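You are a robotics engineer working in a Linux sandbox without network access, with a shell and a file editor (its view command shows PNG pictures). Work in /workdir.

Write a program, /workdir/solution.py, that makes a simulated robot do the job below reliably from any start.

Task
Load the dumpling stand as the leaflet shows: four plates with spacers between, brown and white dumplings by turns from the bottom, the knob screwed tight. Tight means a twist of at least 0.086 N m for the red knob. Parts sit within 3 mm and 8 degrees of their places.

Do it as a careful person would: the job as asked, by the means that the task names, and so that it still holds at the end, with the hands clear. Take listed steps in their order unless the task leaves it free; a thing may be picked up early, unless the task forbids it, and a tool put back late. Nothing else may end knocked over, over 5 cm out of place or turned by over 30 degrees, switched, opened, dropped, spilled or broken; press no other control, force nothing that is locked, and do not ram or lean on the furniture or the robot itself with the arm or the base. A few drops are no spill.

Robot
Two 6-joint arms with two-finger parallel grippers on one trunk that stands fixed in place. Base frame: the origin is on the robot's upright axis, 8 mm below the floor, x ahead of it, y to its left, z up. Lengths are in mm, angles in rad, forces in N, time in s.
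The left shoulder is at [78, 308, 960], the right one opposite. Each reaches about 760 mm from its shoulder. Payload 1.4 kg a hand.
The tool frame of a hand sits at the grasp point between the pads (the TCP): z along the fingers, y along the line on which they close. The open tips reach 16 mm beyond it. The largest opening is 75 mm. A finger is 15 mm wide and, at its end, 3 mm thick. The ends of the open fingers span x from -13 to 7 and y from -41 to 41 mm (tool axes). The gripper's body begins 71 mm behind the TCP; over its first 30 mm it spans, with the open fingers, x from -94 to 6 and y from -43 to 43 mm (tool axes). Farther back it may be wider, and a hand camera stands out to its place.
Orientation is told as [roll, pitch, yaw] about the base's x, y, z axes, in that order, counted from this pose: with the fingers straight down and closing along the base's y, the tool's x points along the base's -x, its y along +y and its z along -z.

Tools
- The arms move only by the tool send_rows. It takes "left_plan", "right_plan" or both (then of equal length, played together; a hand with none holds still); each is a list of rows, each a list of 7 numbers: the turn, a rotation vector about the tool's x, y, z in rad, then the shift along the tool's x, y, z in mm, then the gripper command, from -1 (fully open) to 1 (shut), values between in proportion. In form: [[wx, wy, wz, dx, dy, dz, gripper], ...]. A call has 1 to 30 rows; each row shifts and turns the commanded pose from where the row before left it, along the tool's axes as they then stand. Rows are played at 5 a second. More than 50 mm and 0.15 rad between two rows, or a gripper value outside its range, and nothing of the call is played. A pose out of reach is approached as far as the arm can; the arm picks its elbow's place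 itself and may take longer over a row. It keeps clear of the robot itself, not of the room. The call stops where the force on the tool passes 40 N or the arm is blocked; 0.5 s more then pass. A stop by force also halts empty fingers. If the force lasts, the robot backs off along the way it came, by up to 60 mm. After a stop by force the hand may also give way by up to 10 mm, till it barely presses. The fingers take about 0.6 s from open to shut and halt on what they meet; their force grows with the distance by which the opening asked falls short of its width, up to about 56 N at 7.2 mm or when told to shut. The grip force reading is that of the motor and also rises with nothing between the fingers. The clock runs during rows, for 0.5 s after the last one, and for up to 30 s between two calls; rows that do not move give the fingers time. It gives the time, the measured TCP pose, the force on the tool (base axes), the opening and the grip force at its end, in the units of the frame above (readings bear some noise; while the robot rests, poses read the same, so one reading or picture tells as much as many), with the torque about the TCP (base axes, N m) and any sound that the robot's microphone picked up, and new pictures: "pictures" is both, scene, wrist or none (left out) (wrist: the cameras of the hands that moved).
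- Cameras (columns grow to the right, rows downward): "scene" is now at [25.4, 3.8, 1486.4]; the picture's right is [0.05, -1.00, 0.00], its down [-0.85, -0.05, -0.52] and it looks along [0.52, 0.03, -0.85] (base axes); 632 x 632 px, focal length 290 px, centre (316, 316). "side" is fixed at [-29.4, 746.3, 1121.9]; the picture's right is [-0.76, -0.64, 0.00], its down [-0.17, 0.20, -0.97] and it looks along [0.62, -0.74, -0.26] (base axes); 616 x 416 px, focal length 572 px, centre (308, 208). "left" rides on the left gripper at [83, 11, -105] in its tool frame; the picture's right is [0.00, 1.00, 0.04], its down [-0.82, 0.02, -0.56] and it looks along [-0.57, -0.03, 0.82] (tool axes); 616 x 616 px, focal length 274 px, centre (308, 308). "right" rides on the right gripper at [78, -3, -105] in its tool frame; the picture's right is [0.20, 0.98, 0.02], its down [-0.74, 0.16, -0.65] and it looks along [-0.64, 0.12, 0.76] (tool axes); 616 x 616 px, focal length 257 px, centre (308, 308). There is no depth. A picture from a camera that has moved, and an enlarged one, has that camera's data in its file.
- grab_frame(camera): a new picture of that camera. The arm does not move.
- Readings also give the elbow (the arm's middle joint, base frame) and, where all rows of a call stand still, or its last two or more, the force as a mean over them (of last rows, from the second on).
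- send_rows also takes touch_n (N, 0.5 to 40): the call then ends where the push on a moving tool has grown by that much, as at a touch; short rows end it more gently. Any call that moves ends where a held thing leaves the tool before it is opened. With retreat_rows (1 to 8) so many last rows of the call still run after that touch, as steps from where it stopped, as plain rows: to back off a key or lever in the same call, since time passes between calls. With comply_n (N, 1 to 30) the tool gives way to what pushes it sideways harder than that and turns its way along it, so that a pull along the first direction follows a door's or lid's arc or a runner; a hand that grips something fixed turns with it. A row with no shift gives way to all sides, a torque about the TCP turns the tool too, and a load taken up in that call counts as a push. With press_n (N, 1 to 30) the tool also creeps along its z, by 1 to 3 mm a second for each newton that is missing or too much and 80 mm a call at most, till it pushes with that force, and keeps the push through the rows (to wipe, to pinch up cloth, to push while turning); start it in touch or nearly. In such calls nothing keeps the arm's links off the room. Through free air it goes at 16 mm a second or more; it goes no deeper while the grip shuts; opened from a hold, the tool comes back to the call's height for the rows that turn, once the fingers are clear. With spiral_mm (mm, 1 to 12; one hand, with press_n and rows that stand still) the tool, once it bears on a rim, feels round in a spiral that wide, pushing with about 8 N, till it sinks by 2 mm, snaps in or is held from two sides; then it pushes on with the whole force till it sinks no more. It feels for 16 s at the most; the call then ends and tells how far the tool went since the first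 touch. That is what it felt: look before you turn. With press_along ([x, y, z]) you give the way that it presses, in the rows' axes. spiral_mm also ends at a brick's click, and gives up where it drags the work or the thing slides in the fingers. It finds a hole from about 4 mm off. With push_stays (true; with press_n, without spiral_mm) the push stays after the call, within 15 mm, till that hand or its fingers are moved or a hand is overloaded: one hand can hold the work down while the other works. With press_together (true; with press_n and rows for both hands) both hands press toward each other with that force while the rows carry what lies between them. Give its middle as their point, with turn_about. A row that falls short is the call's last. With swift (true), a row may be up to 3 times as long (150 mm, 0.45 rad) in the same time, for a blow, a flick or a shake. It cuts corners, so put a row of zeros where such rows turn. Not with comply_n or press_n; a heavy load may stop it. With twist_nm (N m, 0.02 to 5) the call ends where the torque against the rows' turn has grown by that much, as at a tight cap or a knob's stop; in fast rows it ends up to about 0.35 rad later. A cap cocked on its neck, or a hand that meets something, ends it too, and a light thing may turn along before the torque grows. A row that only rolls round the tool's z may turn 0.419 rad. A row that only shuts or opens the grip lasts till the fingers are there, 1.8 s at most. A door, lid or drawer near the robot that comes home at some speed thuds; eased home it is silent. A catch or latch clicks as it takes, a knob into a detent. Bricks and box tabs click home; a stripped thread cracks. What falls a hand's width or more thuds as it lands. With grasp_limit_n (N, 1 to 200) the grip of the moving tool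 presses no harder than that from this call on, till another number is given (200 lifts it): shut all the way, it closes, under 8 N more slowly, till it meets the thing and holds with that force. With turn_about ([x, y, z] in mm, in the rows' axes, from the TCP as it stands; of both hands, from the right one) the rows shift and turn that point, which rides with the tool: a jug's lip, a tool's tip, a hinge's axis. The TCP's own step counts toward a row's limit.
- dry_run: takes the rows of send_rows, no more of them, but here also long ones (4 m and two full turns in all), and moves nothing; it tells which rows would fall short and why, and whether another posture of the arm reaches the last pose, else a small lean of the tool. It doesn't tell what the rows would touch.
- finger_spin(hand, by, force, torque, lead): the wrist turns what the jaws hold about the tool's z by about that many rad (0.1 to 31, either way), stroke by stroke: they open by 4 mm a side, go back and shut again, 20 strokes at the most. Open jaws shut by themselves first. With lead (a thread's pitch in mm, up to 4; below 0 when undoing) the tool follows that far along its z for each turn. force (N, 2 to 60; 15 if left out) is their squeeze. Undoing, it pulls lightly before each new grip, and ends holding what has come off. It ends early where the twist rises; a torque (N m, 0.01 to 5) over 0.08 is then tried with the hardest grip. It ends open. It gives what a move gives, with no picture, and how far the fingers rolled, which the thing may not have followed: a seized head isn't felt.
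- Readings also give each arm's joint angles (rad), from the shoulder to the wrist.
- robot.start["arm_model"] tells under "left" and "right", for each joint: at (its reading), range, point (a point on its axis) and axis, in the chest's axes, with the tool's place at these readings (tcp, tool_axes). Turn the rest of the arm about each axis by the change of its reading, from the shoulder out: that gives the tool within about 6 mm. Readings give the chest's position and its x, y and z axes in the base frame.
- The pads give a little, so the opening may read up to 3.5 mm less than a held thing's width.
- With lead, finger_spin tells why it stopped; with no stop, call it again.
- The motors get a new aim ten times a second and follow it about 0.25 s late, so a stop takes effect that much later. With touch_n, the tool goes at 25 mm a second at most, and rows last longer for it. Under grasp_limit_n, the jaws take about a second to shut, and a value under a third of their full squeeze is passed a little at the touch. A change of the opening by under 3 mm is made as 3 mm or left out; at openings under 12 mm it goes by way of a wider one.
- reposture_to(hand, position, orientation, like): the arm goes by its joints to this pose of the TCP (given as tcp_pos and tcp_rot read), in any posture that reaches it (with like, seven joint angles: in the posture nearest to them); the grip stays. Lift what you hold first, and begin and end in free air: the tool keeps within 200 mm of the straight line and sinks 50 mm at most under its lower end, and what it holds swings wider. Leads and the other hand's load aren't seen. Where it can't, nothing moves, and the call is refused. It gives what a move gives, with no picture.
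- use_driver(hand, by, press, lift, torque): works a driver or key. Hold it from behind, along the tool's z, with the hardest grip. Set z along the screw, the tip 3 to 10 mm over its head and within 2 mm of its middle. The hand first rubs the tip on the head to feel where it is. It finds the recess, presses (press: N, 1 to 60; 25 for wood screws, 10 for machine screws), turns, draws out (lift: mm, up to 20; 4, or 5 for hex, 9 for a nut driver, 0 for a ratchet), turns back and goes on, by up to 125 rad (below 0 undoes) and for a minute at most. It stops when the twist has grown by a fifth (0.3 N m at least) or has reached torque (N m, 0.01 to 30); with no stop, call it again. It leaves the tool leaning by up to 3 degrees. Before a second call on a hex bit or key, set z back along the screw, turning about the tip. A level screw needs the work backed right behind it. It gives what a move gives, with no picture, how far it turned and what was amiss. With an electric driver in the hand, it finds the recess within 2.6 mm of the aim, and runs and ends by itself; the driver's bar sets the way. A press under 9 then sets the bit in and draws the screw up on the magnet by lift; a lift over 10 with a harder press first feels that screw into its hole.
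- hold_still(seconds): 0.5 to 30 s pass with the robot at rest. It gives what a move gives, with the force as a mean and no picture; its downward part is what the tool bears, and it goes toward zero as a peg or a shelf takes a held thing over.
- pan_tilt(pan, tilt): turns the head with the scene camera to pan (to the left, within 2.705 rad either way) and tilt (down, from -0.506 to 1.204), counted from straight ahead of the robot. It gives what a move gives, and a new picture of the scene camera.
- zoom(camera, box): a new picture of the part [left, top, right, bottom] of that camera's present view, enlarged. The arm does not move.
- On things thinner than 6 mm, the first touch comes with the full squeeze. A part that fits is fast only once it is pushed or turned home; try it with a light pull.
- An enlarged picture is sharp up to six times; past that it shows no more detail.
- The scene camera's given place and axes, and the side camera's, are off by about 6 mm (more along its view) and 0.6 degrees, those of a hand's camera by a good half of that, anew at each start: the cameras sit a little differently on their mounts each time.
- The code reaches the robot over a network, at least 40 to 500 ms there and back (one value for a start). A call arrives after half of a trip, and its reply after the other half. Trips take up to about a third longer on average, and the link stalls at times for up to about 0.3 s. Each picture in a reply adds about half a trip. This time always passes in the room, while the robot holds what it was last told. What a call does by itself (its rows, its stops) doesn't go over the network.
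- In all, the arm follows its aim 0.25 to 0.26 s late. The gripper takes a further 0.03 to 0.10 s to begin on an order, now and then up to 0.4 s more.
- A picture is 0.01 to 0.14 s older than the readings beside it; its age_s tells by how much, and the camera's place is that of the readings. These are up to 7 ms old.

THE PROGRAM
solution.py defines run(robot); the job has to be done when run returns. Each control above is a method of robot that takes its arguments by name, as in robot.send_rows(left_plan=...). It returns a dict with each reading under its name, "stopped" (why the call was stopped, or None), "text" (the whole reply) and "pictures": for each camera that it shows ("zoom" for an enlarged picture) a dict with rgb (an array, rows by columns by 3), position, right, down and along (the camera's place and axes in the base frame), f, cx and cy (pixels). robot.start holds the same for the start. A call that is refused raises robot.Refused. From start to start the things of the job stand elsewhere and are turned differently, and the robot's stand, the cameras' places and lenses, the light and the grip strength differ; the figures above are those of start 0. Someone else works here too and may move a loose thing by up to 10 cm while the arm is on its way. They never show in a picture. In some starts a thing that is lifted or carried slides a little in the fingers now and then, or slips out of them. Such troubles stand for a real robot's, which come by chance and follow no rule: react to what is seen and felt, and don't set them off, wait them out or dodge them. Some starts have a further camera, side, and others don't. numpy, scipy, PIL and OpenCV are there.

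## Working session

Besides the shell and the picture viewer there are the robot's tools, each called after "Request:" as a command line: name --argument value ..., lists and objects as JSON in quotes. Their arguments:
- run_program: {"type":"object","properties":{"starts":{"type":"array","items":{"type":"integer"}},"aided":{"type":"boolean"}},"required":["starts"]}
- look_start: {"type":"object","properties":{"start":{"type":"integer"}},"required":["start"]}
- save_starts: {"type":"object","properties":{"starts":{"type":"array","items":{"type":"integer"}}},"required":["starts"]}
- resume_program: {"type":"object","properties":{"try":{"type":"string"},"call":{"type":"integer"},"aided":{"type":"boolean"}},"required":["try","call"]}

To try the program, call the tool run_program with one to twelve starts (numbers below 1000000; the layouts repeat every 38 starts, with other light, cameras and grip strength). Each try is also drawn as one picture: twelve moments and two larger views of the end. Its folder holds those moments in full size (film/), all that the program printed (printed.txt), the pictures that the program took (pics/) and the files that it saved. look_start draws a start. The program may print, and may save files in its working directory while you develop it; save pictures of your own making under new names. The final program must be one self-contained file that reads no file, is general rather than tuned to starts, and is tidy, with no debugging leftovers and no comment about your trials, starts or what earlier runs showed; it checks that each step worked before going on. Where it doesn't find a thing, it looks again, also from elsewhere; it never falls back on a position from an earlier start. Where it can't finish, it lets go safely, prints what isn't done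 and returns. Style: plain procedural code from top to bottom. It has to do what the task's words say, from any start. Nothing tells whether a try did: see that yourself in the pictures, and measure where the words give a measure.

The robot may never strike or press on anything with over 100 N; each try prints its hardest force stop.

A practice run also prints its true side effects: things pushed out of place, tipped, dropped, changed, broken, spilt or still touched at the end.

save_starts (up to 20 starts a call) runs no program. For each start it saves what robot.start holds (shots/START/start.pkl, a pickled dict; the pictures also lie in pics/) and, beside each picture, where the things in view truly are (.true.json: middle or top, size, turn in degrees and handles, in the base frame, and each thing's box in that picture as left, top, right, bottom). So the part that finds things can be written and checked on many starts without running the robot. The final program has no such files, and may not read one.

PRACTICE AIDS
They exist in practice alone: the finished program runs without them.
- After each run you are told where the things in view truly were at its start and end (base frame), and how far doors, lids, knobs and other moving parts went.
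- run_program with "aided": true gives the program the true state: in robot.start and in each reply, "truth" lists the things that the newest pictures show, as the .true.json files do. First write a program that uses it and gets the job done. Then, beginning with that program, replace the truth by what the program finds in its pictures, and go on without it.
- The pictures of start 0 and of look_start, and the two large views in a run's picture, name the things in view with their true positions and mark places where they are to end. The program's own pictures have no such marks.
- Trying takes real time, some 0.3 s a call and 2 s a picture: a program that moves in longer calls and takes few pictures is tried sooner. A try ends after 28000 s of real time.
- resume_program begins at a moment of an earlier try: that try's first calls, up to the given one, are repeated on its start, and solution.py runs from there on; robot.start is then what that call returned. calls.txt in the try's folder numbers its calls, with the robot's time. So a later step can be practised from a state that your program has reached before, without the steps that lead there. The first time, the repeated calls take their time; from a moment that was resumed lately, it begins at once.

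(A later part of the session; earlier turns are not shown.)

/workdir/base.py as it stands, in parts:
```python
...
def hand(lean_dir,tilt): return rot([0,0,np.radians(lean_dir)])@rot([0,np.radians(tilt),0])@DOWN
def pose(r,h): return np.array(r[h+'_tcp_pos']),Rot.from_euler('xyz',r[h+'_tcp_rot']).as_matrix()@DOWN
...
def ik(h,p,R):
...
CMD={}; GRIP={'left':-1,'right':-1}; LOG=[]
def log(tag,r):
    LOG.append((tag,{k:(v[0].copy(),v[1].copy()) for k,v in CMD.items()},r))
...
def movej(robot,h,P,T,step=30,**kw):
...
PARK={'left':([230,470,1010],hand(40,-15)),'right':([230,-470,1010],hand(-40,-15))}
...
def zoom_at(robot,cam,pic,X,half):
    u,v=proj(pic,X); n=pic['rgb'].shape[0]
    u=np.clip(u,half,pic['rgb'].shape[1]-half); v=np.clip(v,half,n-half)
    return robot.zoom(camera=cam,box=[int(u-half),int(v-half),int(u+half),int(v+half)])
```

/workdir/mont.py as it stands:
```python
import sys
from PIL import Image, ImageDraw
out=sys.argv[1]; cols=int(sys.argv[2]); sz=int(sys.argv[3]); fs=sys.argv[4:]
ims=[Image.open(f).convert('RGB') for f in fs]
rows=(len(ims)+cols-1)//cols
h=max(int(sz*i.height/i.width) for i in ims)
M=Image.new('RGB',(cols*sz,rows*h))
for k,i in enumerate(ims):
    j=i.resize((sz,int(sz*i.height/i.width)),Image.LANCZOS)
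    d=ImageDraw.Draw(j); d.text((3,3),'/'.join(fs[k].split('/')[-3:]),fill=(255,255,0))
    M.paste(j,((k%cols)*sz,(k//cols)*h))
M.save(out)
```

```bash
cd /workdir && python3 an.py runs/007_start9; cat shots/9/pics/*scene*.true.json | head -c 1500
```

```text
lag 0 4 4 4 2 3 2 4 3 5 3 2 3 -0 2 2 4 3 1 -1 -1 -2 -5 -5 -4 -4 -1 -4 -5 -1 -2 -2 0 -2 -2 0 -1 -0 -0 -1 -2 -1 -2 -2 -3 -2 -4 -1 -0 -0 -0 3 3 5 3 6 7 3 3 3 2 3 3 3 6 6 4 5 6 6 2
lag 1 -9 -7 -6 -4 -1 0 3 4 6 8 10 12 11 13 14 15 12 10 8 6 4 3 0 -1 -4 -5 -7 -9 -11 -9 -9 -12 -12 -10 -10 -12 -7 -9 -12 -10 -11 -6 -8 -10 -12 -10 -8 -6 -5 -3 -1 1 3 5 7 9 12 10 11 11 12 14 10 12 12 14 15 14 12 12
lag 2 7 5 3 1 -2 -3 -2 -4 -6 -8 -10 -11 -11 -13 -15 -17 -16 -13 -11 -6 -3 -2 1 3 5 6 6 8 11 6 7 9 10 7 9 11 7 8 11 10 12 -4 -3 -0 2 3 0 -1 -3 -6 -7 -9 -11 -12 -12 -14 -16 -11 -12 -15 -17 -19 -10 -12 -14 -16 -18 -15 -14 -14
lag 3 -10 -8 -6 -4 -2 0 -6 -2 -0 2 4 5 1 3 5 7 6 3 1 -1 -4 -6 -9 -8 -10 -10 -9 -11 -13 -6 -8 -10 -10 -10 -13 -15 -10 -12 -13 -14 -16 -0 -2 -5 -7 0 2 4 1 3 4 5 5 7 6 8 10 3 4 8 9 11 3 5 7 9 11 5 7 9
lag 4 4 7 4 8 7 9 2 5 4 5 7 6 10 6 8 6 3 2 0 -2 -3 2 -2 -3 -4 -7 -0 -2 -5 -4 -6 -8 -1 -4 -2 -5 -6 -7 -9 -4 -6 -4 -4 -3 -6 -3 -3 1 3 5 -2 -0 -0 4 -1 1 4 1 4 6 4 8 9 1 4 7 6 1 3 6
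lag 5 4 6 6 6 8 8 4 2 4 6 6 8 3 4 5 7 5 3 1 -1 1 -2 -3 -5 -7 -4 -5 -5 -3 -3 -3 -5 -4 -3 -4 -5 -2 -4 -6 -5 -5 -3 -3 -5 -6 -7 -5 -3 -1 1 3 4 4 2 4 6 6 3 4 3 4 5 7 6 6 5 7 8 7 6
step 0 -9>-5.4 -8>-3.3 -8>-5.2 -7>-4.0 -7>-5.2 -7>-2.8 -7>-3.7 -6>-5.2 -5>-3.3 -5>-1.9 -5>-1.4 -4>-1.6 -4>-2.8 -3>-4.8 4>4.0 4>-0.4 5>1.9 5>1.3 5>1.2 5>1.7 6>3.3 6>3.9 7>3.7 7>1.7 8>3.8 8>4.6 8>2.8 8>3.8 9>3.6 10>5.6
step 1 -21>-11.1 -21>-12.4 -20>-7.6 -19>-11.8 -17>-2.7 -16>-7.2 -15>-7.9 -15>-4.3 -14>-8.1 -12>-4.2 -10>-2.4 8>1.2 10>0.0 11>0.5 12>0.6 12>2.9 12>0.2 12>1.3 13>2.2 13>2.6 14>1.8 14>0.5 15>7.6 16>2.7 16>3.8 19>4.6 19>2.9 20>2.4 21>4.8 22>14.1
step 2 -22>-7.3 -21>-14.4 -20>-11.3 -20>-9.4 -19>-7.8 -18>-3.3 -18>-7.5 -16>-3.6 -16>-1.7 -16>1.0 -15>0.4 -15>-6.8 -14>-7.6 -13>0.2 -13>-1.8 -12>-0.1 -11>-8.0 -11>-1.4 -11>-1.0 -11>-2.2 -9>-1.3 9>1.4 10>3.7 13>0.4 13>2.8 14>3.0 16>13.1 19>12.8 20>11.0 22>16.8
step 3 -20>-4.0 -18>-9.2 -17>-2.8 -17>-3.0 -17>-4.5 -16>-7.8 -16>-10.3 -15>-4.1 -15>-5.8 -14>-7.2 -13>-8.2 -10>0.8 -10>-1.1 -9>-5.3 -9>2.1 -8>-0.2 9>2.0 9>8.9 9>1.6 10>9.6 12>2.7 13>4.5 13>3.6 14>3.1 16>6.3 17>13.9 17>4.5 18>10.9 19>9.7 20>15.0
step 4 -13>-3.9 -12>-7.9 -11>-8.8 -11>-5.3 -10>-5.4 -9>-5.2 -9>-2.6 -8>-5.6 -8>-4.8 -7>-4.7 -6>-1.7 -5>-6.2 -5>-1.3 5>0.8 6>2.1 6>5.4 7>1.2 8>5.1 8>0.4 8>3.1 8>3.0 8>2.2 9>7.7 10>0.3 10>2.4 11>7.7 11>5.0 12>4.1 12>10.1 13>5.5
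[-0.8  2.7 -5.4 -1.4  2.8 -0.8] [1.1 1.8 1.1 2.  2.3 0.9] [-0.8  0.5 -3.6  1.   2.   0.2] [0.8 1.9 2.5 3.7 2.  1.6]
0.0:0.00 10.2:-3.09 22.8:-9.45 31.2:-13.86 30.1:-13.89 25.3:-13.88 23.9:-13.39 22.1:-12.11 15.5:-8.88 13.8:-7.99 10.5:-6.29 5.9:-3.81 2.4:-2.25 -2.0:0.17 0.2:0.16 1.9:0.16 3.6:0.10 4.6:-0.22 9.7:-2.96 13.7:-4.85 18.6:-7.61 -31.7:14.96 17.7:-6.89
{"time_s": 0.0, "things": [{"name": "stand foot", "centre": [538.0, -32.0, 841.0], "size": [109.0, 106.0, 189.0], "yaw": -112.0, "tilt": 0, "foot_top_z": [746.0, 935.0], "box": [304, 290, 336, 340]}, {"name": "steamer plate", "centre": [598.0, 114.0, 758.0], "size": [132.0, 134.0, 23.0], "yaw": 76.0, "tilt": 0, "foot_top_z": [746.0, 769.0], "box": [283, 299, 297, 311]}, {"name": "brown dumpling", "centre": [415.0, -216.0, 768.0], "size": [35.0, 33.0, 36.0], "yaw": 82.0, "tilt": 0, "foot_top_z": [750.0, 786.0], "box": [374, 350, 385, 361]}, {"name": "brown dumpling", "centre": [492.0, -206.0, 768.0], "size": [35.0, 33.0, 36.0], "yaw": -39.0, "tilt": 0, "foot_top_z": [750.0, 786.0], "box": [367, 329, 378, 340]}, {"name": "brown dumpling", "centre": [554.0, -221.0, 768.0], "size": [35.0, 33.0, 36.0], "yaw": -141.0, "tilt": 0, "foot_top_z": [750.0, 786.0], "box": [369, 314, 379, 325]}, {"name": "black spacer", "centre": [438.0, 16.0, 757.0], "size": [17.0, 17.0, 21.0], "yaw": -146.0, "tilt": 0, "foot_top_z": [746.0, 767.0]}, {"name": "steamer plate", "centre": [598.0, 263.0, 758.0], "size": [132.0, 134.0, 23.0], "yaw": -156.0, "tilt": 0, "foot_top_z": [746.0, 769.0], "box": [217, 303, 250, 330]}, {"name": "white dumpling", "centre": [398.0, -326.0, 768.0], "size": [35.0, 33.0, 36.0], "yaw": -59.0, "tilt": 0, "foot_top_z": [750.0, 786.0], "box": [410, 353, 422, 365]}, {"name": "white dumpling", "centre": [466.0, -347.0,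 768.0], "size": [35.0, 33.0, 36.0], "yaw": -143.0, "tilt": 0,
```

```bash
cd /workdir && df -h . | tail -1 && cp base.py solution.py && cat >> solution.py <<'E'
def run(robot):
  try:
    s=robot.start
    for h in SIDE: CMD[h]=pose(s,h)
    log('start',s)
    for h in SIDE: log('move',movej(robot,h,*PARK[h]))
    r=robot.pan_tilt(pan=0,tilt=1.0); log('scene',r); p=r['pictures']['scene']
    X=np.array([t for t in r['truth'] if t['name']=='stand foot'][0]['centre'])
    for y in (-330,0,330): log('zoom',zoom_at(robot,'scene',p,[480,y,750],p['f']*.3))
    for h in SIDE:
        rad=np.degrees(np.arctan2(X[1]-300*SIDE[h],X[0]-60))
        for az,tilt,dist,off in((0,-25,330,[-40,60,0]),(-30,-45,330,[0,0,110]),(30,-20,250,[-60,120,0]),(-35,-30,250,[-60,120,0])):
            R=hand(rad+az*SIDE[h],tilt); P=np.array([X[0],X[1],750])+np.array(off)*[1,SIDE[h],1]-R@(np.array([83,0,-105])+dist*np.array([-.34,0,.94]))
            if ik(h,P,R)[1]>0: log(h,movej(robot,h,P,R,pictures='wrist'))
            else: print('skip',h,az)
        log('move',movej(robot,h,*PARK[h]))
  finally:
    pickle.dump(LOG,open('log.pkl','wb'))
E
```

```text
/dev/vda        252G  2.0G   80G   3% /
```

Request:
run_program --starts '[0,1,2,3,5,6,7,10,11,13,16,19]' --aided true

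```text
start 0: the program ran to its end; ended at 50 s after 16 calls; force stops 0; side effects: none; picture: runs/008_start0/film.png
truly, at the start (base frame, mm): stand foot middle [646.0, -34.0, 850.0], turned 178.0 degrees; steamer plate middle [676.0, 138.0, 767.0], turned -137.0 degrees; brown dumpling middle [570.0, -389.0, 777.0], turned -153.0 degrees; brown dumpling middle [514.0, -378.0, 777.0], turned 159.0 degrees; brown dumpling middle [438.0, -342.0, 777.0], turned 162.0 degrees; black spacer middle [520.0, 57.0, 766.0], turned 19.0 degrees; steamer plate middle [721.0, 285.0, 767.0], turned 97.0 degrees; white dumpling middle [597.0, -245.0, 777.0], turned -151.0 degrees; white dumpling middle [527.0, -228.0, 777.0], turned -138.0 degrees; white dumpling middle [478.0, -204.0, 777.0], turned -9.0 degrees; black spacer middle [495.0, 7.0, 766.0], turned -2.0 degrees; steamer plate middle [520.0, 166.0, 767.0], turned 74.0 degrees; brown dumpling middle [586.0, -299.0, 777.0], turned -153.0 degrees; brown dumpling middle [522.0, -306.0, 777.0], turned -134.0 degrees; brown dumpling middle [463.0, -268.0, 777.0], turned 32.0 degrees; black spacer middle [501.0, -55.0, 766.0], turned 27.0 degrees
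truly, at the end (base frame, mm): stand foot middle [646.0, -34.0, 850.0], turned 178.0 degrees; steamer plate middle [676.0, 138.0, 767.0], turned -137.0 degrees; brown dumpling middle [570.0, -389.0, 777.0], turned -153.0 degrees; brown dumpling middle [514.0, -378.0, 777.0], turned 159.0 degrees; brown dumpling middle [438.0, -342.0, 777.0], turned 162.0 degrees; black spacer middle [520.0, 57.0, 766.0], turned 19.0 degrees; steamer plate middle [721.0, 285.0, 767.0], turned 97.0 degrees; white dumpling middle [597.0, -245.0, 777.0], turned -151.0 degrees; white dumpling middle [527.0, -228.0, 777.0], turned -138.0 degrees; white dumpling middle [478.0, -204.0, 777.0], turned -9.0 degrees; black spacer middle [495.0, 7.0, 766.0], turned -2.0 degrees; steamer plate middle [520.0, 166.0, 767.0], turned 74.0 degrees; brown dumpling middle [586.0, -299.0, 777.0], turned -153.0 degrees; brown dumpling middle [522.0, -306.0, 777.0], turned -134.0 degrees; brown dumpling middle [463.0, -268.0, 777.0], turned 32.0 degrees; black spacer middle [501.0, -55.0, 766.0], turned 27.0 degrees

start 1: the program ran to its end; ended at 47 s after 16 calls; force stops 0; side effects: none; picture: runs/008_start1/film.png
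truly, at the start (base frame, mm): stand foot middle [526.0, 123.0, 845.0], turned -94.0 degrees; steamer plate middle [543.0, 274.0, 760.0], turned 68.0 degrees; brown dumpling middle [559.0, -248.0, 770.0], turned 108.0 degrees; brown dumpling middle [514.0, -272.0, 770.0], turned 69.0 degrees; brown dumpling middle [439.0, -274.0, 770.0], turned -62.0 degrees; black spacer middle [411.0, 139.0, 759.0], turned -2.0 degrees; steamer plate middle [549.0, 441.0, 760.0], turned -148.0 degrees; white dumpling middle [568.0, -130.0, 770.0], turned 152.0 degrees; white dumpling middle [496.0, -123.0, 770.0], turned -76.0 degrees; white dumpling middle [442.0, -148.0, 770.0], turned -79.0 degrees; black spacer middle [405.0, 89.0, 759.0], turned 153.0 degrees; steamer plate middle [392.0, 272.0, 760.0], turned -178.0 degrees; brown dumpling middle [561.0, -188.0, 770.0], turned -134.0 degrees; brown dumpling middle [495.0, -196.0, 770.0], turned 145.0 degrees; brown dumpling middle [450.0, -211.0, 770.0], turned -108.0 degrees; black spacer middle [403.0, 28.0, 759.0], turned 63.0 degrees
truly, at the end (base frame, mm): stand foot middle [526.0, 123.0, 845.0], turned -94.0 degrees; steamer plate middle [543.0, 274.0, 760.0], turned 68.0 degrees; brown dumpling middle [559.0, -248.0, 770.0], turned 108.0 degrees; brown dumpling middle [514.0, -272.0, 770.0], turned 69.0 degrees; brown dumpling middle [439.0, -274.0, 770.0], turned -62.0 degrees; black spacer middle [411.0, 139.0, 759.0], turned -2.0 degrees; steamer plate middle [549.0, 441.0, 760.0], turned -148.0 degrees; white dumpling middle [568.0, -130.0, 770.0], turned 152.0 degrees; white dumpling middle [496.0, -123.0, 770.0], turned -76.0 degrees; white dumpling middle [442.0, -148.0, 770.0], turned -79.0 degrees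; black spacer middle [405.0, 89.0, 759.0], turned 153.0 degrees; steamer plate middle [392.0, 272.0, 760.0], turned -178.0 degrees; brown dumpling middle [561.0, -188.0, 770.0], turned -134.0 degrees; brown dumpling middle [495.0, -196.0, 770.0], turned 145.0 degrees; brown dumpling middle [450.0, -211.0, 770.0], turned -108.0 degrees; black spacer middle [403.0, 28.0, 759.0], turned 63.0 degrees

start 2: the program ran to its end; ended at 50 s after 16 calls; force stops 0; side effects: none; picture: runs/008_start2/film.png
truly, at the start (base frame, mm): stand foot middle [441.0, -99.0, 836.0], turned -100.0 degrees; steamer plate middle [520.0, 76.0, 753.0], turned -120.0 degrees; brown dumpling middle [478.0, -453.0, 763.0], turned -51.0 degrees; brown dumpling middle [411.0, -462.0, 763.0], turned 123.0 degrees; brown dumpling middle [346.0, -452.0, 763.0], turned 135.0 degrees; black spacer middle [356.0, -38.0, 752.0], turned 4.0 degrees; steamer plate middle [520.0, 223.0, 753.0], turned -82.0 degrees; white dumpling middle [496.0, -305.0, 763.0], turned 73.0 degrees; white dumpling middle [418.0, -303.0, 763.0], turned -58.0 degrees; white dumpling middle [358.0, -300.0, 763.0], turned -122.0 degrees; black spacer middle [362.0, -99.0, 752.0], turned 55.0 degrees; steamer plate middle [366.0, 78.0, 753.0], turned -134.0 degrees; brown dumpling middle [501.0, -384.0, 763.0], turned 81.0 degrees; brown dumpling middle [425.0, -370.0, 763.0], turned -171.0 degrees; brown dumpling middle [365.0, -370.0, 763.0], turned -109.0 degrees; black spacer middle [368.0, -153.0, 752.0], turned 26.0 degrees
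truly, at the end (base frame, mm): stand foot middle [441.0, -99.0, 836.0], turned -100.0 degrees; steamer plate middle [520.0, 76.0, 753.0], turned -120.0 degrees; brown dumpling middle [478.0, -453.0, 763.0], turned -51.0 degrees; brown dumpling middle [411.0, -462.0, 763.0], turned 123.0 degrees; brown dumpling middle [346.0, -452.0, 763.0], turned 135.0 degrees; black spacer middle [356.0, -38.0, 752.0], turned 4.0 degrees; steamer plate middle [520.0, 223.0, 753.0], turned -82.0 degrees; white dumpling middle [496.0, -305.0, 763.0], turned 73.0 degrees; white dumpling middle [418.0, -303.0, 763.0], turned -58.0 degrees; white dumpling middle [358.0, -300.0, 763.0], turned -122.0 degrees; black spacer middle [362.0, -99.0, 752.0], turned 55.0 degrees; steamer plate middle [366.0, 78.0, 753.0], turned -134.0 degrees; brown dumpling middle [501.0, -384.0, 763.0], turned 81.0 degrees; brown dumpling middle [425.0, -370.0, 763.0], turned -171.0 degrees; brown dumpling middle [365.0, -370.0, 763.0], turned -109.0 degrees; black spacer middle [368.0, -153.0, 752.0], turned 26.0 degrees

start 3: the program ran to its end; ended at 47 s after 16 calls; force stops 0; side effects: none; picture: runs/008_start3/film.png
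truly, at the start (base frame, mm): stand foot middle [574.0, 96.0, 842.0], turned -89.0 degrees; steamer plate middle [621.0, 251.0, 759.0], turned -27.0 degrees; brown dumpling middle [452.0, -69.0, 769.0], turned -175.0 degrees; brown dumpling middle [527.0, -76.0, 769.0], turned 7.0 degrees; brown dumpling middle [572.0, -54.0, 769.0], turned -66.0 degrees; black spacer middle [457.0, 132.0, 758.0], turned -126.0 degrees; steamer plate middle [616.0, 400.0, 759.0], turned 75.0 degrees; white dumpling middle [470.0, -216.0, 769.0], turned -13.0 degrees; white dumpling middle [525.0, -211.0, 769.0], turned 117.0 degrees; white dumpling middle [603.0, -185.0, 769.0], turned 131.0 degrees; black spacer middle [466.0, 69.0, 758.0], turned -91.0 degrees; steamer plate middle [456.0, 242.0, 759.0], turned -168.0 degrees; brown dumpling middle [451.0, -135.0, 769.0], turned 117.0 degrees; brown dumpling middle [534.0, -149.0, 769.0], turned 70.0 degrees; brown dumpling middle [598.0, -135.0, 769.0], turned 171.0 degrees; black spacer middle [457.0, 20.0, 758.0], turned -124.0 degrees
truly, at the end (base frame, mm): stand foot middle [574.0, 96.0, 842.0], turned -89.0 degrees; steamer plate middle [621.0, 251.0, 759.0], turned -27.0 degrees; brown dumpling middle [452.0, -69.0, 769.0], turned -175.0 degrees; brown dumpling middle [527.0, -76.0, 769.0], turned 7.0 degrees; brown dumpling middle [572.0, -54.0, 769.0], turned -66.0 degrees; black spacer middle [457.0, 132.0, 758.0], turned -126.0 degrees; steamer plate middle [616.0, 400.0, 759.0], turned 75.0 degrees; white dumpling middle [470.0, -216.0, 769.0], turned -13.0 degrees; white dumpling middle [525.0, -211.0, 769.0], turned 117.0 degrees; white dumpling middle [603.0, -185.0, 769.0], turned 131.0 degrees; black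 spacer middle [466.0, 69.0, 758.0], turned -91.0 degrees; steamer plate middle [456.0, 242.0, 759.0], turned -168.0 degrees; brown dumpling middle [451.0, -135.0, 769.0], turned 117.0 degrees; brown dumpling middle [534.0, -149.0, 769.0], turned 70.0 degrees; brown dumpling middle [598.0, -135.0, 769.0], turned 171.0 degrees; black spacer middle [457.0, 20.0, 758.0], turned -124.0 degrees

start 5: the program ran to its end; ended at 50 s after 16 calls; force stops 0; side effects: none; picture: runs/008_start5/film.png
truly, at the start (base frame, mm): stand foot middle [534.0, 130.0, 845.0], turned -160.0 degrees; steamer plate middle [563.0, 328.0, 765.0], turned -11.0 degrees; brown dumpling middle [598.0, -237.0, 775.0], turned 37.0 degrees; brown dumpling middle [548.0, -256.0, 775.0], turned 43.0 degrees; brown dumpling middle [478.0, -242.0, 775.0], turned 83.0 degrees; black spacer middle [416.0, 182.0, 764.0], turned 36.0 degrees; steamer plate middle [533.0, 469.0, 765.0], turned 174.0 degrees; white dumpling middle [603.0, -97.0, 775.0], turned 151.0 degrees; white dumpling middle [531.0, -94.0, 775.0], turned -60.0 degrees; white dumpling middle [474.0, -104.0, 775.0], turned 131.0 degrees; black spacer middle [442.0, 130.0, 764.0], turned -129.0 degrees; steamer plate middle [400.0, 308.0, 765.0], turned -128.0 degrees; brown dumpling middle [616.0, -177.0, 775.0], turned 174.0 degrees; brown dumpling middle [546.0, -176.0, 775.0], turned -178.0 degrees; brown dumpling middle [464.0, -179.0, 775.0], turned -31.0 degrees; black spacer middle [447.0, 62.0, 764.0], turned -180.0 degrees
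truly, at the end (base frame, mm): stand foot middle [534.0, 130.0, 845.0], turned -160.0 degrees; steamer plate middle [563.0, 328.0, 765.0], turned -11.0 degrees; brown dumpling middle [598.0, -237.0, 775.0], turned 37.0 degrees; brown dumpling middle [548.0, -256.0, 775.0], turned 43.0 degrees; brown dumpling middle [478.0, -242.0, 775.0], turned 83.0 degrees; black spacer middle [416.0, 182.0, 764.0], turned 36.0 degrees; steamer plate middle [533.0, 469.0, 765.0], turned 174.0 degrees; white dumpling middle [603.0, -97.0, 775.0], turned 151.0 degrees; white dumpling middle [531.0, -94.0, 775.0], turned -60.0 degrees; white dumpling middle [474.0, -104.0, 775.0], turned 131.0 degrees; black spacer middle [442.0, 130.0, 764.0], turned -129.0 degrees; steamer plate middle [400.0, 308.0, 765.0], turned -128.0 degrees; brown dumpling middle [616.0, -177.0, 775.0], turned 174.0 degrees; brown dumpling middle [546.0, -176.0, 775.0], turned -178.0 degrees; brown dumpling middle [464.0, -179.0, 775.0], turned -31.0 degrees; black spacer middle [447.0, 62.0, 764.0], turned -180.0 degrees

start 6: the program ran to its end; ended at 52 s after 16 calls; force stops 0; side effects: none; picture: runs/008_start6/film.png
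truly, at the start (base frame, mm): stand foot middle [427.0, -101.0, 841.0], turned -111.0 degrees; steamer plate middle [484.0, 66.0, 761.0], turned 81.0 degrees; brown dumpling middle [454.0, -468.0, 771.0], turned -15.0 degrees; brown dumpling middle [396.0, -485.0, 771.0], turned -121.0 degrees; brown dumpling middle [341.0, -468.0, 771.0], turned 132.0 degrees; black spacer middle [334.0, -45.0, 760.0], turned 152.0 degrees; steamer plate middle [491.0, 214.0, 761.0], turned -113.0 degrees; white dumpling middle [479.0, -351.0, 771.0], turned 120.0 degrees; white dumpling middle [400.0, -344.0, 771.0], turned 132.0 degrees; white dumpling middle [332.0, -330.0, 771.0], turned 24.0 degrees; black spacer middle [332.0, -114.0, 760.0], turned -42.0 degrees; steamer plate middle [334.0, 74.0, 761.0], turned 41.0 degrees; brown dumpling middle [460.0, -417.0, 771.0], turned 155.0 degrees; brown dumpling middle [411.0, -406.0, 771.0], turned -12.0 degrees; brown dumpling middle [330.0, -409.0, 771.0], turned 171.0 degrees; black spacer middle [336.0, -161.0, 760.0], turned -7.0 degrees
truly, at the end (base frame, mm): stand foot middle [427.0, -101.0, 841.0], turned -111.0 degrees; steamer plate middle [484.0, 66.0, 761.0], turned 81.0 degrees; brown dumpling middle [454.0, -468.0, 771.0], turned -15.0 degrees; brown dumpling middle [396.0, -485.0, 771.0], turned -121.0 degrees; brown dumpling middle [341.0, -468.0, 771.0], turned 132.0 degrees; black spacer middle [334.0, -45.0, 760.0], turned 152.0 degrees; steamer plate middle [491.0, 214.0, 761.0], turned -113.0 degrees; white dumpling middle [479.0, -351.0, 771.0], turned 120.0 degrees; white dumpling middle [400.0, -344.0, 771.0], turned 132.0 degrees; white dumpling middle [332.0, -330.0, 771.0], turned 24.0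 degrees; black spacer middle [332.0, -114.0, 760.0], turned -42.0 degrees; steamer plate middle [334.0, 74.0, 761.0], turned 41.0 degrees; brown dumpling middle [460.0, -417.0, 771.0], turned 155.0 degrees; brown dumpling middle [411.0, -406.0, 771.0], turned -12.0 degrees; brown dumpling middle [330.0, -409.0, 771.0], turned 171.0 degrees; black spacer middle [336.0, -161.0, 760.0], turned -7.0 degrees

start 7: the program ran to its end; ended at 47 s after 16 calls; force stops 0; side effects: none; picture: runs/008_start7/film.png
truly, at the start (base frame, mm): stand foot middle [591.0, -19.0, 840.0], turned -97.0 degrees; steamer plate middle [603.0, 211.0, 758.0], turned -111.0 degrees; brown dumpling middle [422.0, -307.0, 768.0], turned 144.0 degrees; brown dumpling middle [424.0, -234.0, 768.0], turned 46.0 degrees; brown dumpling middle [411.0, -179.0, 768.0], turned -20.0 degrees; black spacer middle [434.0, 86.0, 757.0], turned 39.0 degrees; steamer plate middle [586.0, 371.0, 758.0], turned -60.0 degrees; white dumpling middle [526.0, -300.0, 768.0], turned 83.0 degrees; white dumpling middle [546.0, -241.0, 768.0], turned 94.0 degrees; white dumpling middle [534.0, -194.0, 768.0], turned 5.0 degrees; black spacer middle [448.0, 24.0, 757.0], turned 83.0 degrees; steamer plate middle [432.0, 200.0, 758.0], turned 127.0 degrees; brown dumpling middle [474.0, -310.0, 768.0], turned -141.0 degrees; brown dumpling middle [479.0, -228.0, 768.0], turned -147.0 degrees; brown dumpling middle [492.0, -170.0, 768.0], turned 59.0 degrees; black spacer middle [440.0, -40.0, 757.0], turned 143.0 degrees
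truly, at the end (base frame, mm): stand foot middle [591.0, -19.0, 840.0], turned -97.0 degrees; steamer plate middle [603.0, 211.0, 758.0], turned -111.0 degrees; brown dumpling middle [422.0, -307.0, 768.0], turned 144.0 degrees; brown dumpling middle [424.0, -234.0, 768.0], turned 46.0 degrees; brown dumpling middle [411.0, -179.0, 768.0], turned -20.0 degrees; black spacer middle [434.0, 86.0, 757.0], turned 39.0 degrees; steamer plate middle [586.0, 371.0, 758.0], turned -60.0 degrees; white dumpling middle [526.0, -300.0, 768.0], turned 83.0 degrees; white dumpling middle [546.0, -241.0, 768.0], turned 94.0 degrees; white dumpling middle [534.0, -194.0, 768.0], turned 5.0 degrees; black spacer middle [448.0, 24.0, 757.0], turned 83.0 degrees; steamer plate middle [432.0, 200.0, 758.0], turned 127.0 degrees; brown dumpling middle [474.0, -310.0, 768.0], turned -141.0 degrees; brown dumpling middle [479.0, -228.0, 768.0], turned -147.0 degrees; brown dumpling middle [492.0, -170.0, 768.0], turned 59.0 degrees; black spacer middle [440.0, -40.0, 757.0], turned 143.0 degrees

start 10: the program ran to its end; ended at 46 s after 16 calls; force stops 0; side effects: none; picture: runs/008_start10/film.png
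truly, at the start (base frame, mm): stand foot middle [463.0, 113.0, 828.0], turned -82.0 degrees; steamer plate middle [508.0, 281.0, 749.0], turned -116.0 degrees; brown dumpling middle [502.0, -232.0, 759.0], turned -37.0 degrees; brown dumpling middle [449.0, -227.0, 759.0], turned -53.0 degrees; brown dumpling middle [376.0, -225.0, 759.0], turned 170.0 degrees; black spacer middle [365.0, 178.0, 748.0], turned 167.0 degrees; steamer plate middle [528.0, 443.0, 749.0], turned -177.0 degrees; white dumpling middle [508.0, -105.0, 759.0], turned -157.0 degrees; white dumpling middle [449.0, -90.0, 759.0], turned -89.0 degrees; white dumpling middle [367.0, -101.0, 759.0], turned 172.0 degrees; black spacer middle [376.0, 103.0, 748.0], turned 166.0 degrees; steamer plate middle [356.0, 295.0, 749.0], turned 101.0 degrees; brown dumpling middle [490.0, -151.0, 759.0], turned 1.0 degrees; brown dumpling middle [433.0, -164.0, 759.0], turned -84.0 degrees; brown dumpling middle [376.0, -149.0, 759.0], turned -2.0 degrees; black spacer middle [385.0, 55.0, 748.0], turned 75.0 degrees
truly, at the end (base frame, mm): stand foot middle [463.0, 113.0, 828.0], turned -82.0 degrees; steamer plate middle [508.0, 281.0, 749.0], turned -116.0 degrees; brown dumpling middle [502.0, -232.0, 759.0], turned -37.0 degrees; brown dumpling middle [449.0, -227.0, 759.0], turned -53.0 degrees; brown dumpling middle [376.0, -225.0, 759.0], turned 170.0 degrees; black spacer middle [365.0, 178.0, 748.0], turned 167.0 degrees; steamer plate middle [528.0, 443.0, 749.0], turned -177.0 degrees; white dumpling middle [508.0, -105.0, 759.0], turned -157.0 degrees; white dumpling middle [449.0, -90.0, 759.0], turned -89.0 degrees; white dumpling middle [367.0, -101.0, 759.0], turned 172.0 degrees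; black spacer middle [376.0, 103.0, 748.0], turned 166.0 degrees; steamer plate middle [356.0, 295.0, 749.0], turned 101.0 degrees; brown dumpling middle [490.0, -151.0, 759.0], turned 1.0 degrees; brown dumpling middle [433.0, -164.0, 759.0], turned -84.0 degrees; brown dumpling middle [376.0, -149.0, 759.0], turned -2.0 degrees; black spacer middle [385.0, 55.0, 748.0], turned 75.0 degrees

start 11: the program ran to its end; ended at 48 s after 16 calls; force stops 0; side effects: none; picture: runs/008_start11/film.png
truly, at the start (base frame, mm): stand foot middle [539.0, -97.0, 836.0], turned -98.0 degrees; steamer plate middle [543.0, 88.0, 754.0], turned 48.0 degrees; brown dumpling middle [479.0, -413.0, 765.0], turned -31.0 degrees; brown dumpling middle [418.0, -396.0, 765.0], turned -117.0 degrees; brown dumpling middle [356.0, -407.0, 765.0], turned 65.0 degrees; black spacer middle [380.0, -20.0, 753.0], turned 141.0 degrees; steamer plate middle [548.0, 253.0, 754.0], turned -119.0 degrees; white dumpling middle [513.0, -299.0, 765.0], turned 121.0 degrees; white dumpling middle [443.0, -295.0, 765.0], turned 36.0 degrees; white dumpling middle [363.0, -272.0, 765.0], turned 89.0 degrees; black spacer middle [370.0, -67.0, 753.0], turned 131.0 degrees; steamer plate middle [395.0, 99.0, 754.0], turned 104.0 degrees; brown dumpling middle [494.0, -369.0, 765.0], turned -155.0 degrees; brown dumpling middle [439.0, -349.0, 765.0], turned -138.0 degrees; brown dumpling middle [384.0, -335.0, 765.0], turned 64.0 degrees; black spacer middle [372.0, -120.0, 753.0], turned -107.0 degrees
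truly, at the end (base frame, mm): stand foot middle [539.0, -97.0, 836.0], turned -98.0 degrees; steamer plate middle [543.0, 88.0, 754.0], turned 48.0 degrees; brown dumpling middle [479.0, -413.0, 765.0], turned -31.0 degrees; brown dumpling middle [418.0, -396.0, 765.0], turned -117.0 degrees; brown dumpling middle [356.0, -407.0, 765.0], turned 65.0 degrees; black spacer middle [380.0, -20.0, 753.0], turned 141.0 degrees; steamer plate middle [548.0, 253.0, 754.0], turned -119.0 degrees; white dumpling middle [513.0, -299.0, 765.0], turned 121.0 degrees; white dumpling middle [443.0, -295.0, 765.0], turned 36.0 degrees; white dumpling middle [363.0, -272.0, 765.0], turned 89.0 degrees; black spacer middle [370.0, -67.0, 753.0], turned 131.0 degrees; steamer plate middle [395.0, 99.0, 754.0], turned 104.0 degrees; brown dumpling middle [494.0, -369.0, 765.0], turned -155.0 degrees; brown dumpling middle [439.0, -349.0, 765.0], turned -138.0 degrees; brown dumpling middle [384.0, -335.0, 765.0], turned 64.0 degrees; black spacer middle [372.0, -120.0, 753.0], turned -107.0 degrees

start 13: the program ran to its end; ended at 46 s after 16 calls; force stops 0; side effects: none; picture: runs/008_start13/film.png
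truly, at the start (base frame, mm): stand foot middle [565.0, -111.0, 843.0], turned -9.0 degrees; steamer plate middle [630.0, 83.0, 760.0], turned 122.0 degrees; brown dumpling middle [554.0, -428.0, 771.0], turned -126.0 degrees; brown dumpling middle [491.0, -422.0, 771.0], turned -16.0 degrees; brown dumpling middle [431.0, -437.0, 771.0], turned -147.0 degrees; black spacer middle [475.0, -42.0, 759.0], turned -178.0 degrees; steamer plate middle [663.0, 227.0, 760.0], turned 122.0 degrees; white dumpling middle [563.0, -304.0, 771.0], turned -29.0 degrees; white dumpling middle [497.0, -304.0, 771.0], turned -124.0 degrees; white dumpling middle [419.0, -303.0, 771.0], turned 17.0 degrees; black spacer middle [467.0, -74.0, 759.0], turned 134.0 degrees; steamer plate middle [471.0, 86.0, 760.0], turned -12.0 degrees; brown dumpling middle [554.0, -364.0, 771.0], turned 136.0 degrees; brown dumpling middle [495.0, -361.0, 771.0], turned 26.0 degrees; brown dumpling middle [431.0, -349.0, 771.0], turned 160.0 degrees; black spacer middle [454.0, -134.0, 759.0], turned -58.0 degrees
truly, at the end (base frame, mm): stand foot middle [565.0, -111.0, 843.0], turned -9.0 degrees; steamer plate middle [630.0, 83.0, 760.0], turned 122.0 degrees; brown dumpling middle [554.0, -428.0, 771.0], turned -126.0 degrees; brown dumpling middle [491.0, -422.0, 771.0], turned -16.0 degrees; brown dumpling middle [431.0, -437.0, 771.0], turned -147.0 degrees; black spacer middle [475.0, -42.0, 759.0], turned -178.0 degrees; steamer plate middle [663.0, 227.0, 760.0], turned 122.0 degrees; white dumpling middle [563.0, -304.0, 771.0], turned -29.0 degrees; white dumpling middle [497.0, -304.0, 771.0], turned -124.0 degrees; white dumpling middle [419.0, -303.0, 771.0], turned 17.0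 degrees; black spacer middle [467.0, -74.0, 759.0], turned 134.0 degrees; steamer plate middle [471.0, 86.0, 760.0], turned -12.0 degrees; brown dumpling middle [554.0, -364.0, 771.0], turned 136.0 degrees; brown dumpling middle [495.0, -361.0, 771.0], turned 26.0 degrees; brown dumpling middle [431.0, -349.0, 771.0], turned 160.0 degrees; black spacer middle [454.0, -134.0, 759.0], turned -58.0 degrees

start 16: the program ran to its end; ended at 45 s after 16 calls; force stops 0; side effects: none; picture: runs/008_start16/film.png
truly, at the start (base frame, mm): stand foot middle [454.0, 82.0, 847.0], turned -93.0 degrees; steamer plate middle [492.0, 269.0, 763.0], turned -126.0 degrees; brown dumpling middle [502.0, -232.0, 773.0], turned -100.0 degrees; brown dumpling middle [439.0, -239.0, 773.0], turned -38.0 degrees; brown dumpling middle [387.0, -261.0, 773.0], turned 142.0 degrees; black spacer middle [339.0, 166.0, 762.0], turned 102.0 degrees; steamer plate middle [483.0, 425.0, 763.0], turned 151.0 degrees; white dumpling middle [496.0, -108.0, 773.0], turned -107.0 degrees; white dumpling middle [443.0, -108.0, 773.0], turned -49.0 degrees; white dumpling middle [382.0, -125.0, 773.0], turned -95.0 degrees; black spacer middle [357.0, 108.0, 762.0], turned 54.0 degrees; steamer plate middle [328.0, 271.0, 763.0], turned -161.0 degrees; brown dumpling middle [526.0, -168.0, 773.0], turned -115.0 degrees; brown dumpling middle [456.0, -184.0, 773.0], turned -65.0 degrees; brown dumpling middle [369.0, -183.0, 773.0], turned -26.0 degrees; black spacer middle [366.0, 49.0, 762.0], turned 54.0 degrees
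truly, at the end (base frame, mm): stand foot middle [454.0, 82.0, 847.0], turned -93.0 degrees; steamer plate middle [492.0, 269.0, 763.0], turned -126.0 degrees; brown dumpling middle [502.0, -232.0, 773.0], turned -100.0 degrees; brown dumpling middle [439.0, -239.0, 773.0], turned -38.0 degrees; brown dumpling middle [387.0, -261.0, 773.0], turned 142.0 degrees; black spacer middle [339.0, 166.0, 762.0], turned 102.0 degrees; steamer plate middle [483.0, 425.0, 763.0], turned 151.0 degrees; white dumpling middle [496.0, -108.0, 773.0], turned -107.0 degrees; white dumpling middle [443.0, -108.0, 773.0], turned -49.0 degrees; white dumpling middle [382.0, -125.0, 773.0], turned -95.0 degrees; black spacer middle [357.0, 108.0, 762.0], turned 54.0 degrees; steamer plate middle [328.0, 271.0, 763.0], turned -161.0 degrees; brown dumpling middle [526.0, -168.0, 773.0], turned -115.0 degrees; brown dumpling middle [456.0, -184.0, 773.0], turned -65.0 degrees; brown dumpling middle [369.0, -183.0, 773.0], turned -26.0 degrees; black spacer middle [366.0, 49.0, 762.0], turned 54.0 degrees

start 19: the program ran to its end; ended at 50 s after 16 calls; force stops 0; side effects: none; picture: runs/008_start19/film.png
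truly, at the start (base frame, mm): stand foot middle [512.0, 56.0, 830.0], turned -69.0 degrees; steamer plate middle [492.0, 257.0, 750.0], turned -9.0 degrees; brown dumpling middle [422.0, -88.0, 760.0], turned 103.0 degrees; brown dumpling middle [504.0, -75.0, 760.0], turned -60.0 degrees; brown dumpling middle [554.0, -58.0, 760.0], turned -113.0 degrees; black spacer middle [367.0, 84.0, 749.0], turned 61.0 degrees; steamer plate middle [460.0, 402.0, 750.0], turned -121.0 degrees; white dumpling middle [442.0, -221.0, 760.0], turned 40.0 degrees; white dumpling middle [506.0, -219.0, 760.0], turned 15.0 degrees; white dumpling middle [583.0, -197.0, 760.0], turned -168.0 degrees; black spacer middle [388.0, 49.0, 749.0], turned 69.0 degrees; steamer plate middle [347.0, 214.0, 750.0], turned 41.0 degrees; brown dumpling middle [447.0, -147.0, 760.0], turned -156.0 degrees; brown dumpling middle [496.0, -149.0, 760.0], turned 14.0 degrees; brown dumpling middle [565.0, -130.0, 760.0], turned 131.0 degrees; black spacer middle [413.0, -8.0, 749.0], turned -65.0 degrees
truly, at the end (base frame, mm): stand foot middle [512.0, 56.0, 830.0], turned -69.0 degrees; steamer plate middle [492.0, 257.0, 750.0], turned -9.0 degrees; brown dumpling middle [422.0, -88.0, 760.0], turned 103.0 degrees; brown dumpling middle [504.0, -75.0, 760.0], turned -60.0 degrees; brown dumpling middle [554.0, -58.0, 760.0], turned -113.0 degrees; black spacer middle [367.0, 84.0, 749.0], turned 61.0 degrees; steamer plate middle [460.0, 402.0, 750.0], turned -121.0 degrees; white dumpling middle [442.0, -221.0, 760.0], turned 40.0 degrees; white dumpling middle [506.0, -219.0, 760.0], turned 15.0 degrees; white dumpling middle [583.0, -197.0, 760.0], turned -168.0 degrees; black spacer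 middle [388.0, 49.0, 749.0], turned 69.0 degrees; steamer plate middle [347.0, 214.0, 750.0], turned 41.0 degrees; brown dumpling middle [447.0, -147.0, 760.0], turned -156.0 degrees; brown dumpling middle [496.0, -149.0, 760.0], turned 14.0 degrees; brown dumpling middle [565.0, -130.0, 760.0], turned 131.0 degrees; black spacer middle [413.0, -8.0, 749.0], turned -65.0 degrees
```

```bash
cd /workdir && ls runs/008_start5/pics/*.png && python3 mont.py pics/m.png 4 400 $(for s in 5 6 19; do ls runs/008_start$s/pics/00[1-9]*{scene,zoom}.png; done)
```

```text
runs/008_start5/pics/000_left.png
runs/008_start5/pics/000_right.png
runs/008_start5/pics/000_scene.png
runs/008_start5/pics/000_side.png
runs/008_start5/pics/004_scene.png
runs/008_start5/pics/005_zoom.png
runs/008_start5/pics/006_zoom.png
runs/008_start5/pics/007_zoom.png
runs/008_start5/pics/008_left.png
runs/008_start5/pics/010_left.png
runs/008_start5/pics/011_left.png
runs/008_start5/pics/013_left.png
runs/008_start5/pics/016_right.png
runs/008_start5/pics/018_right.png
runs/008_start5/pics/019_right.png
runs/008_start5/pics/021_right.png
```

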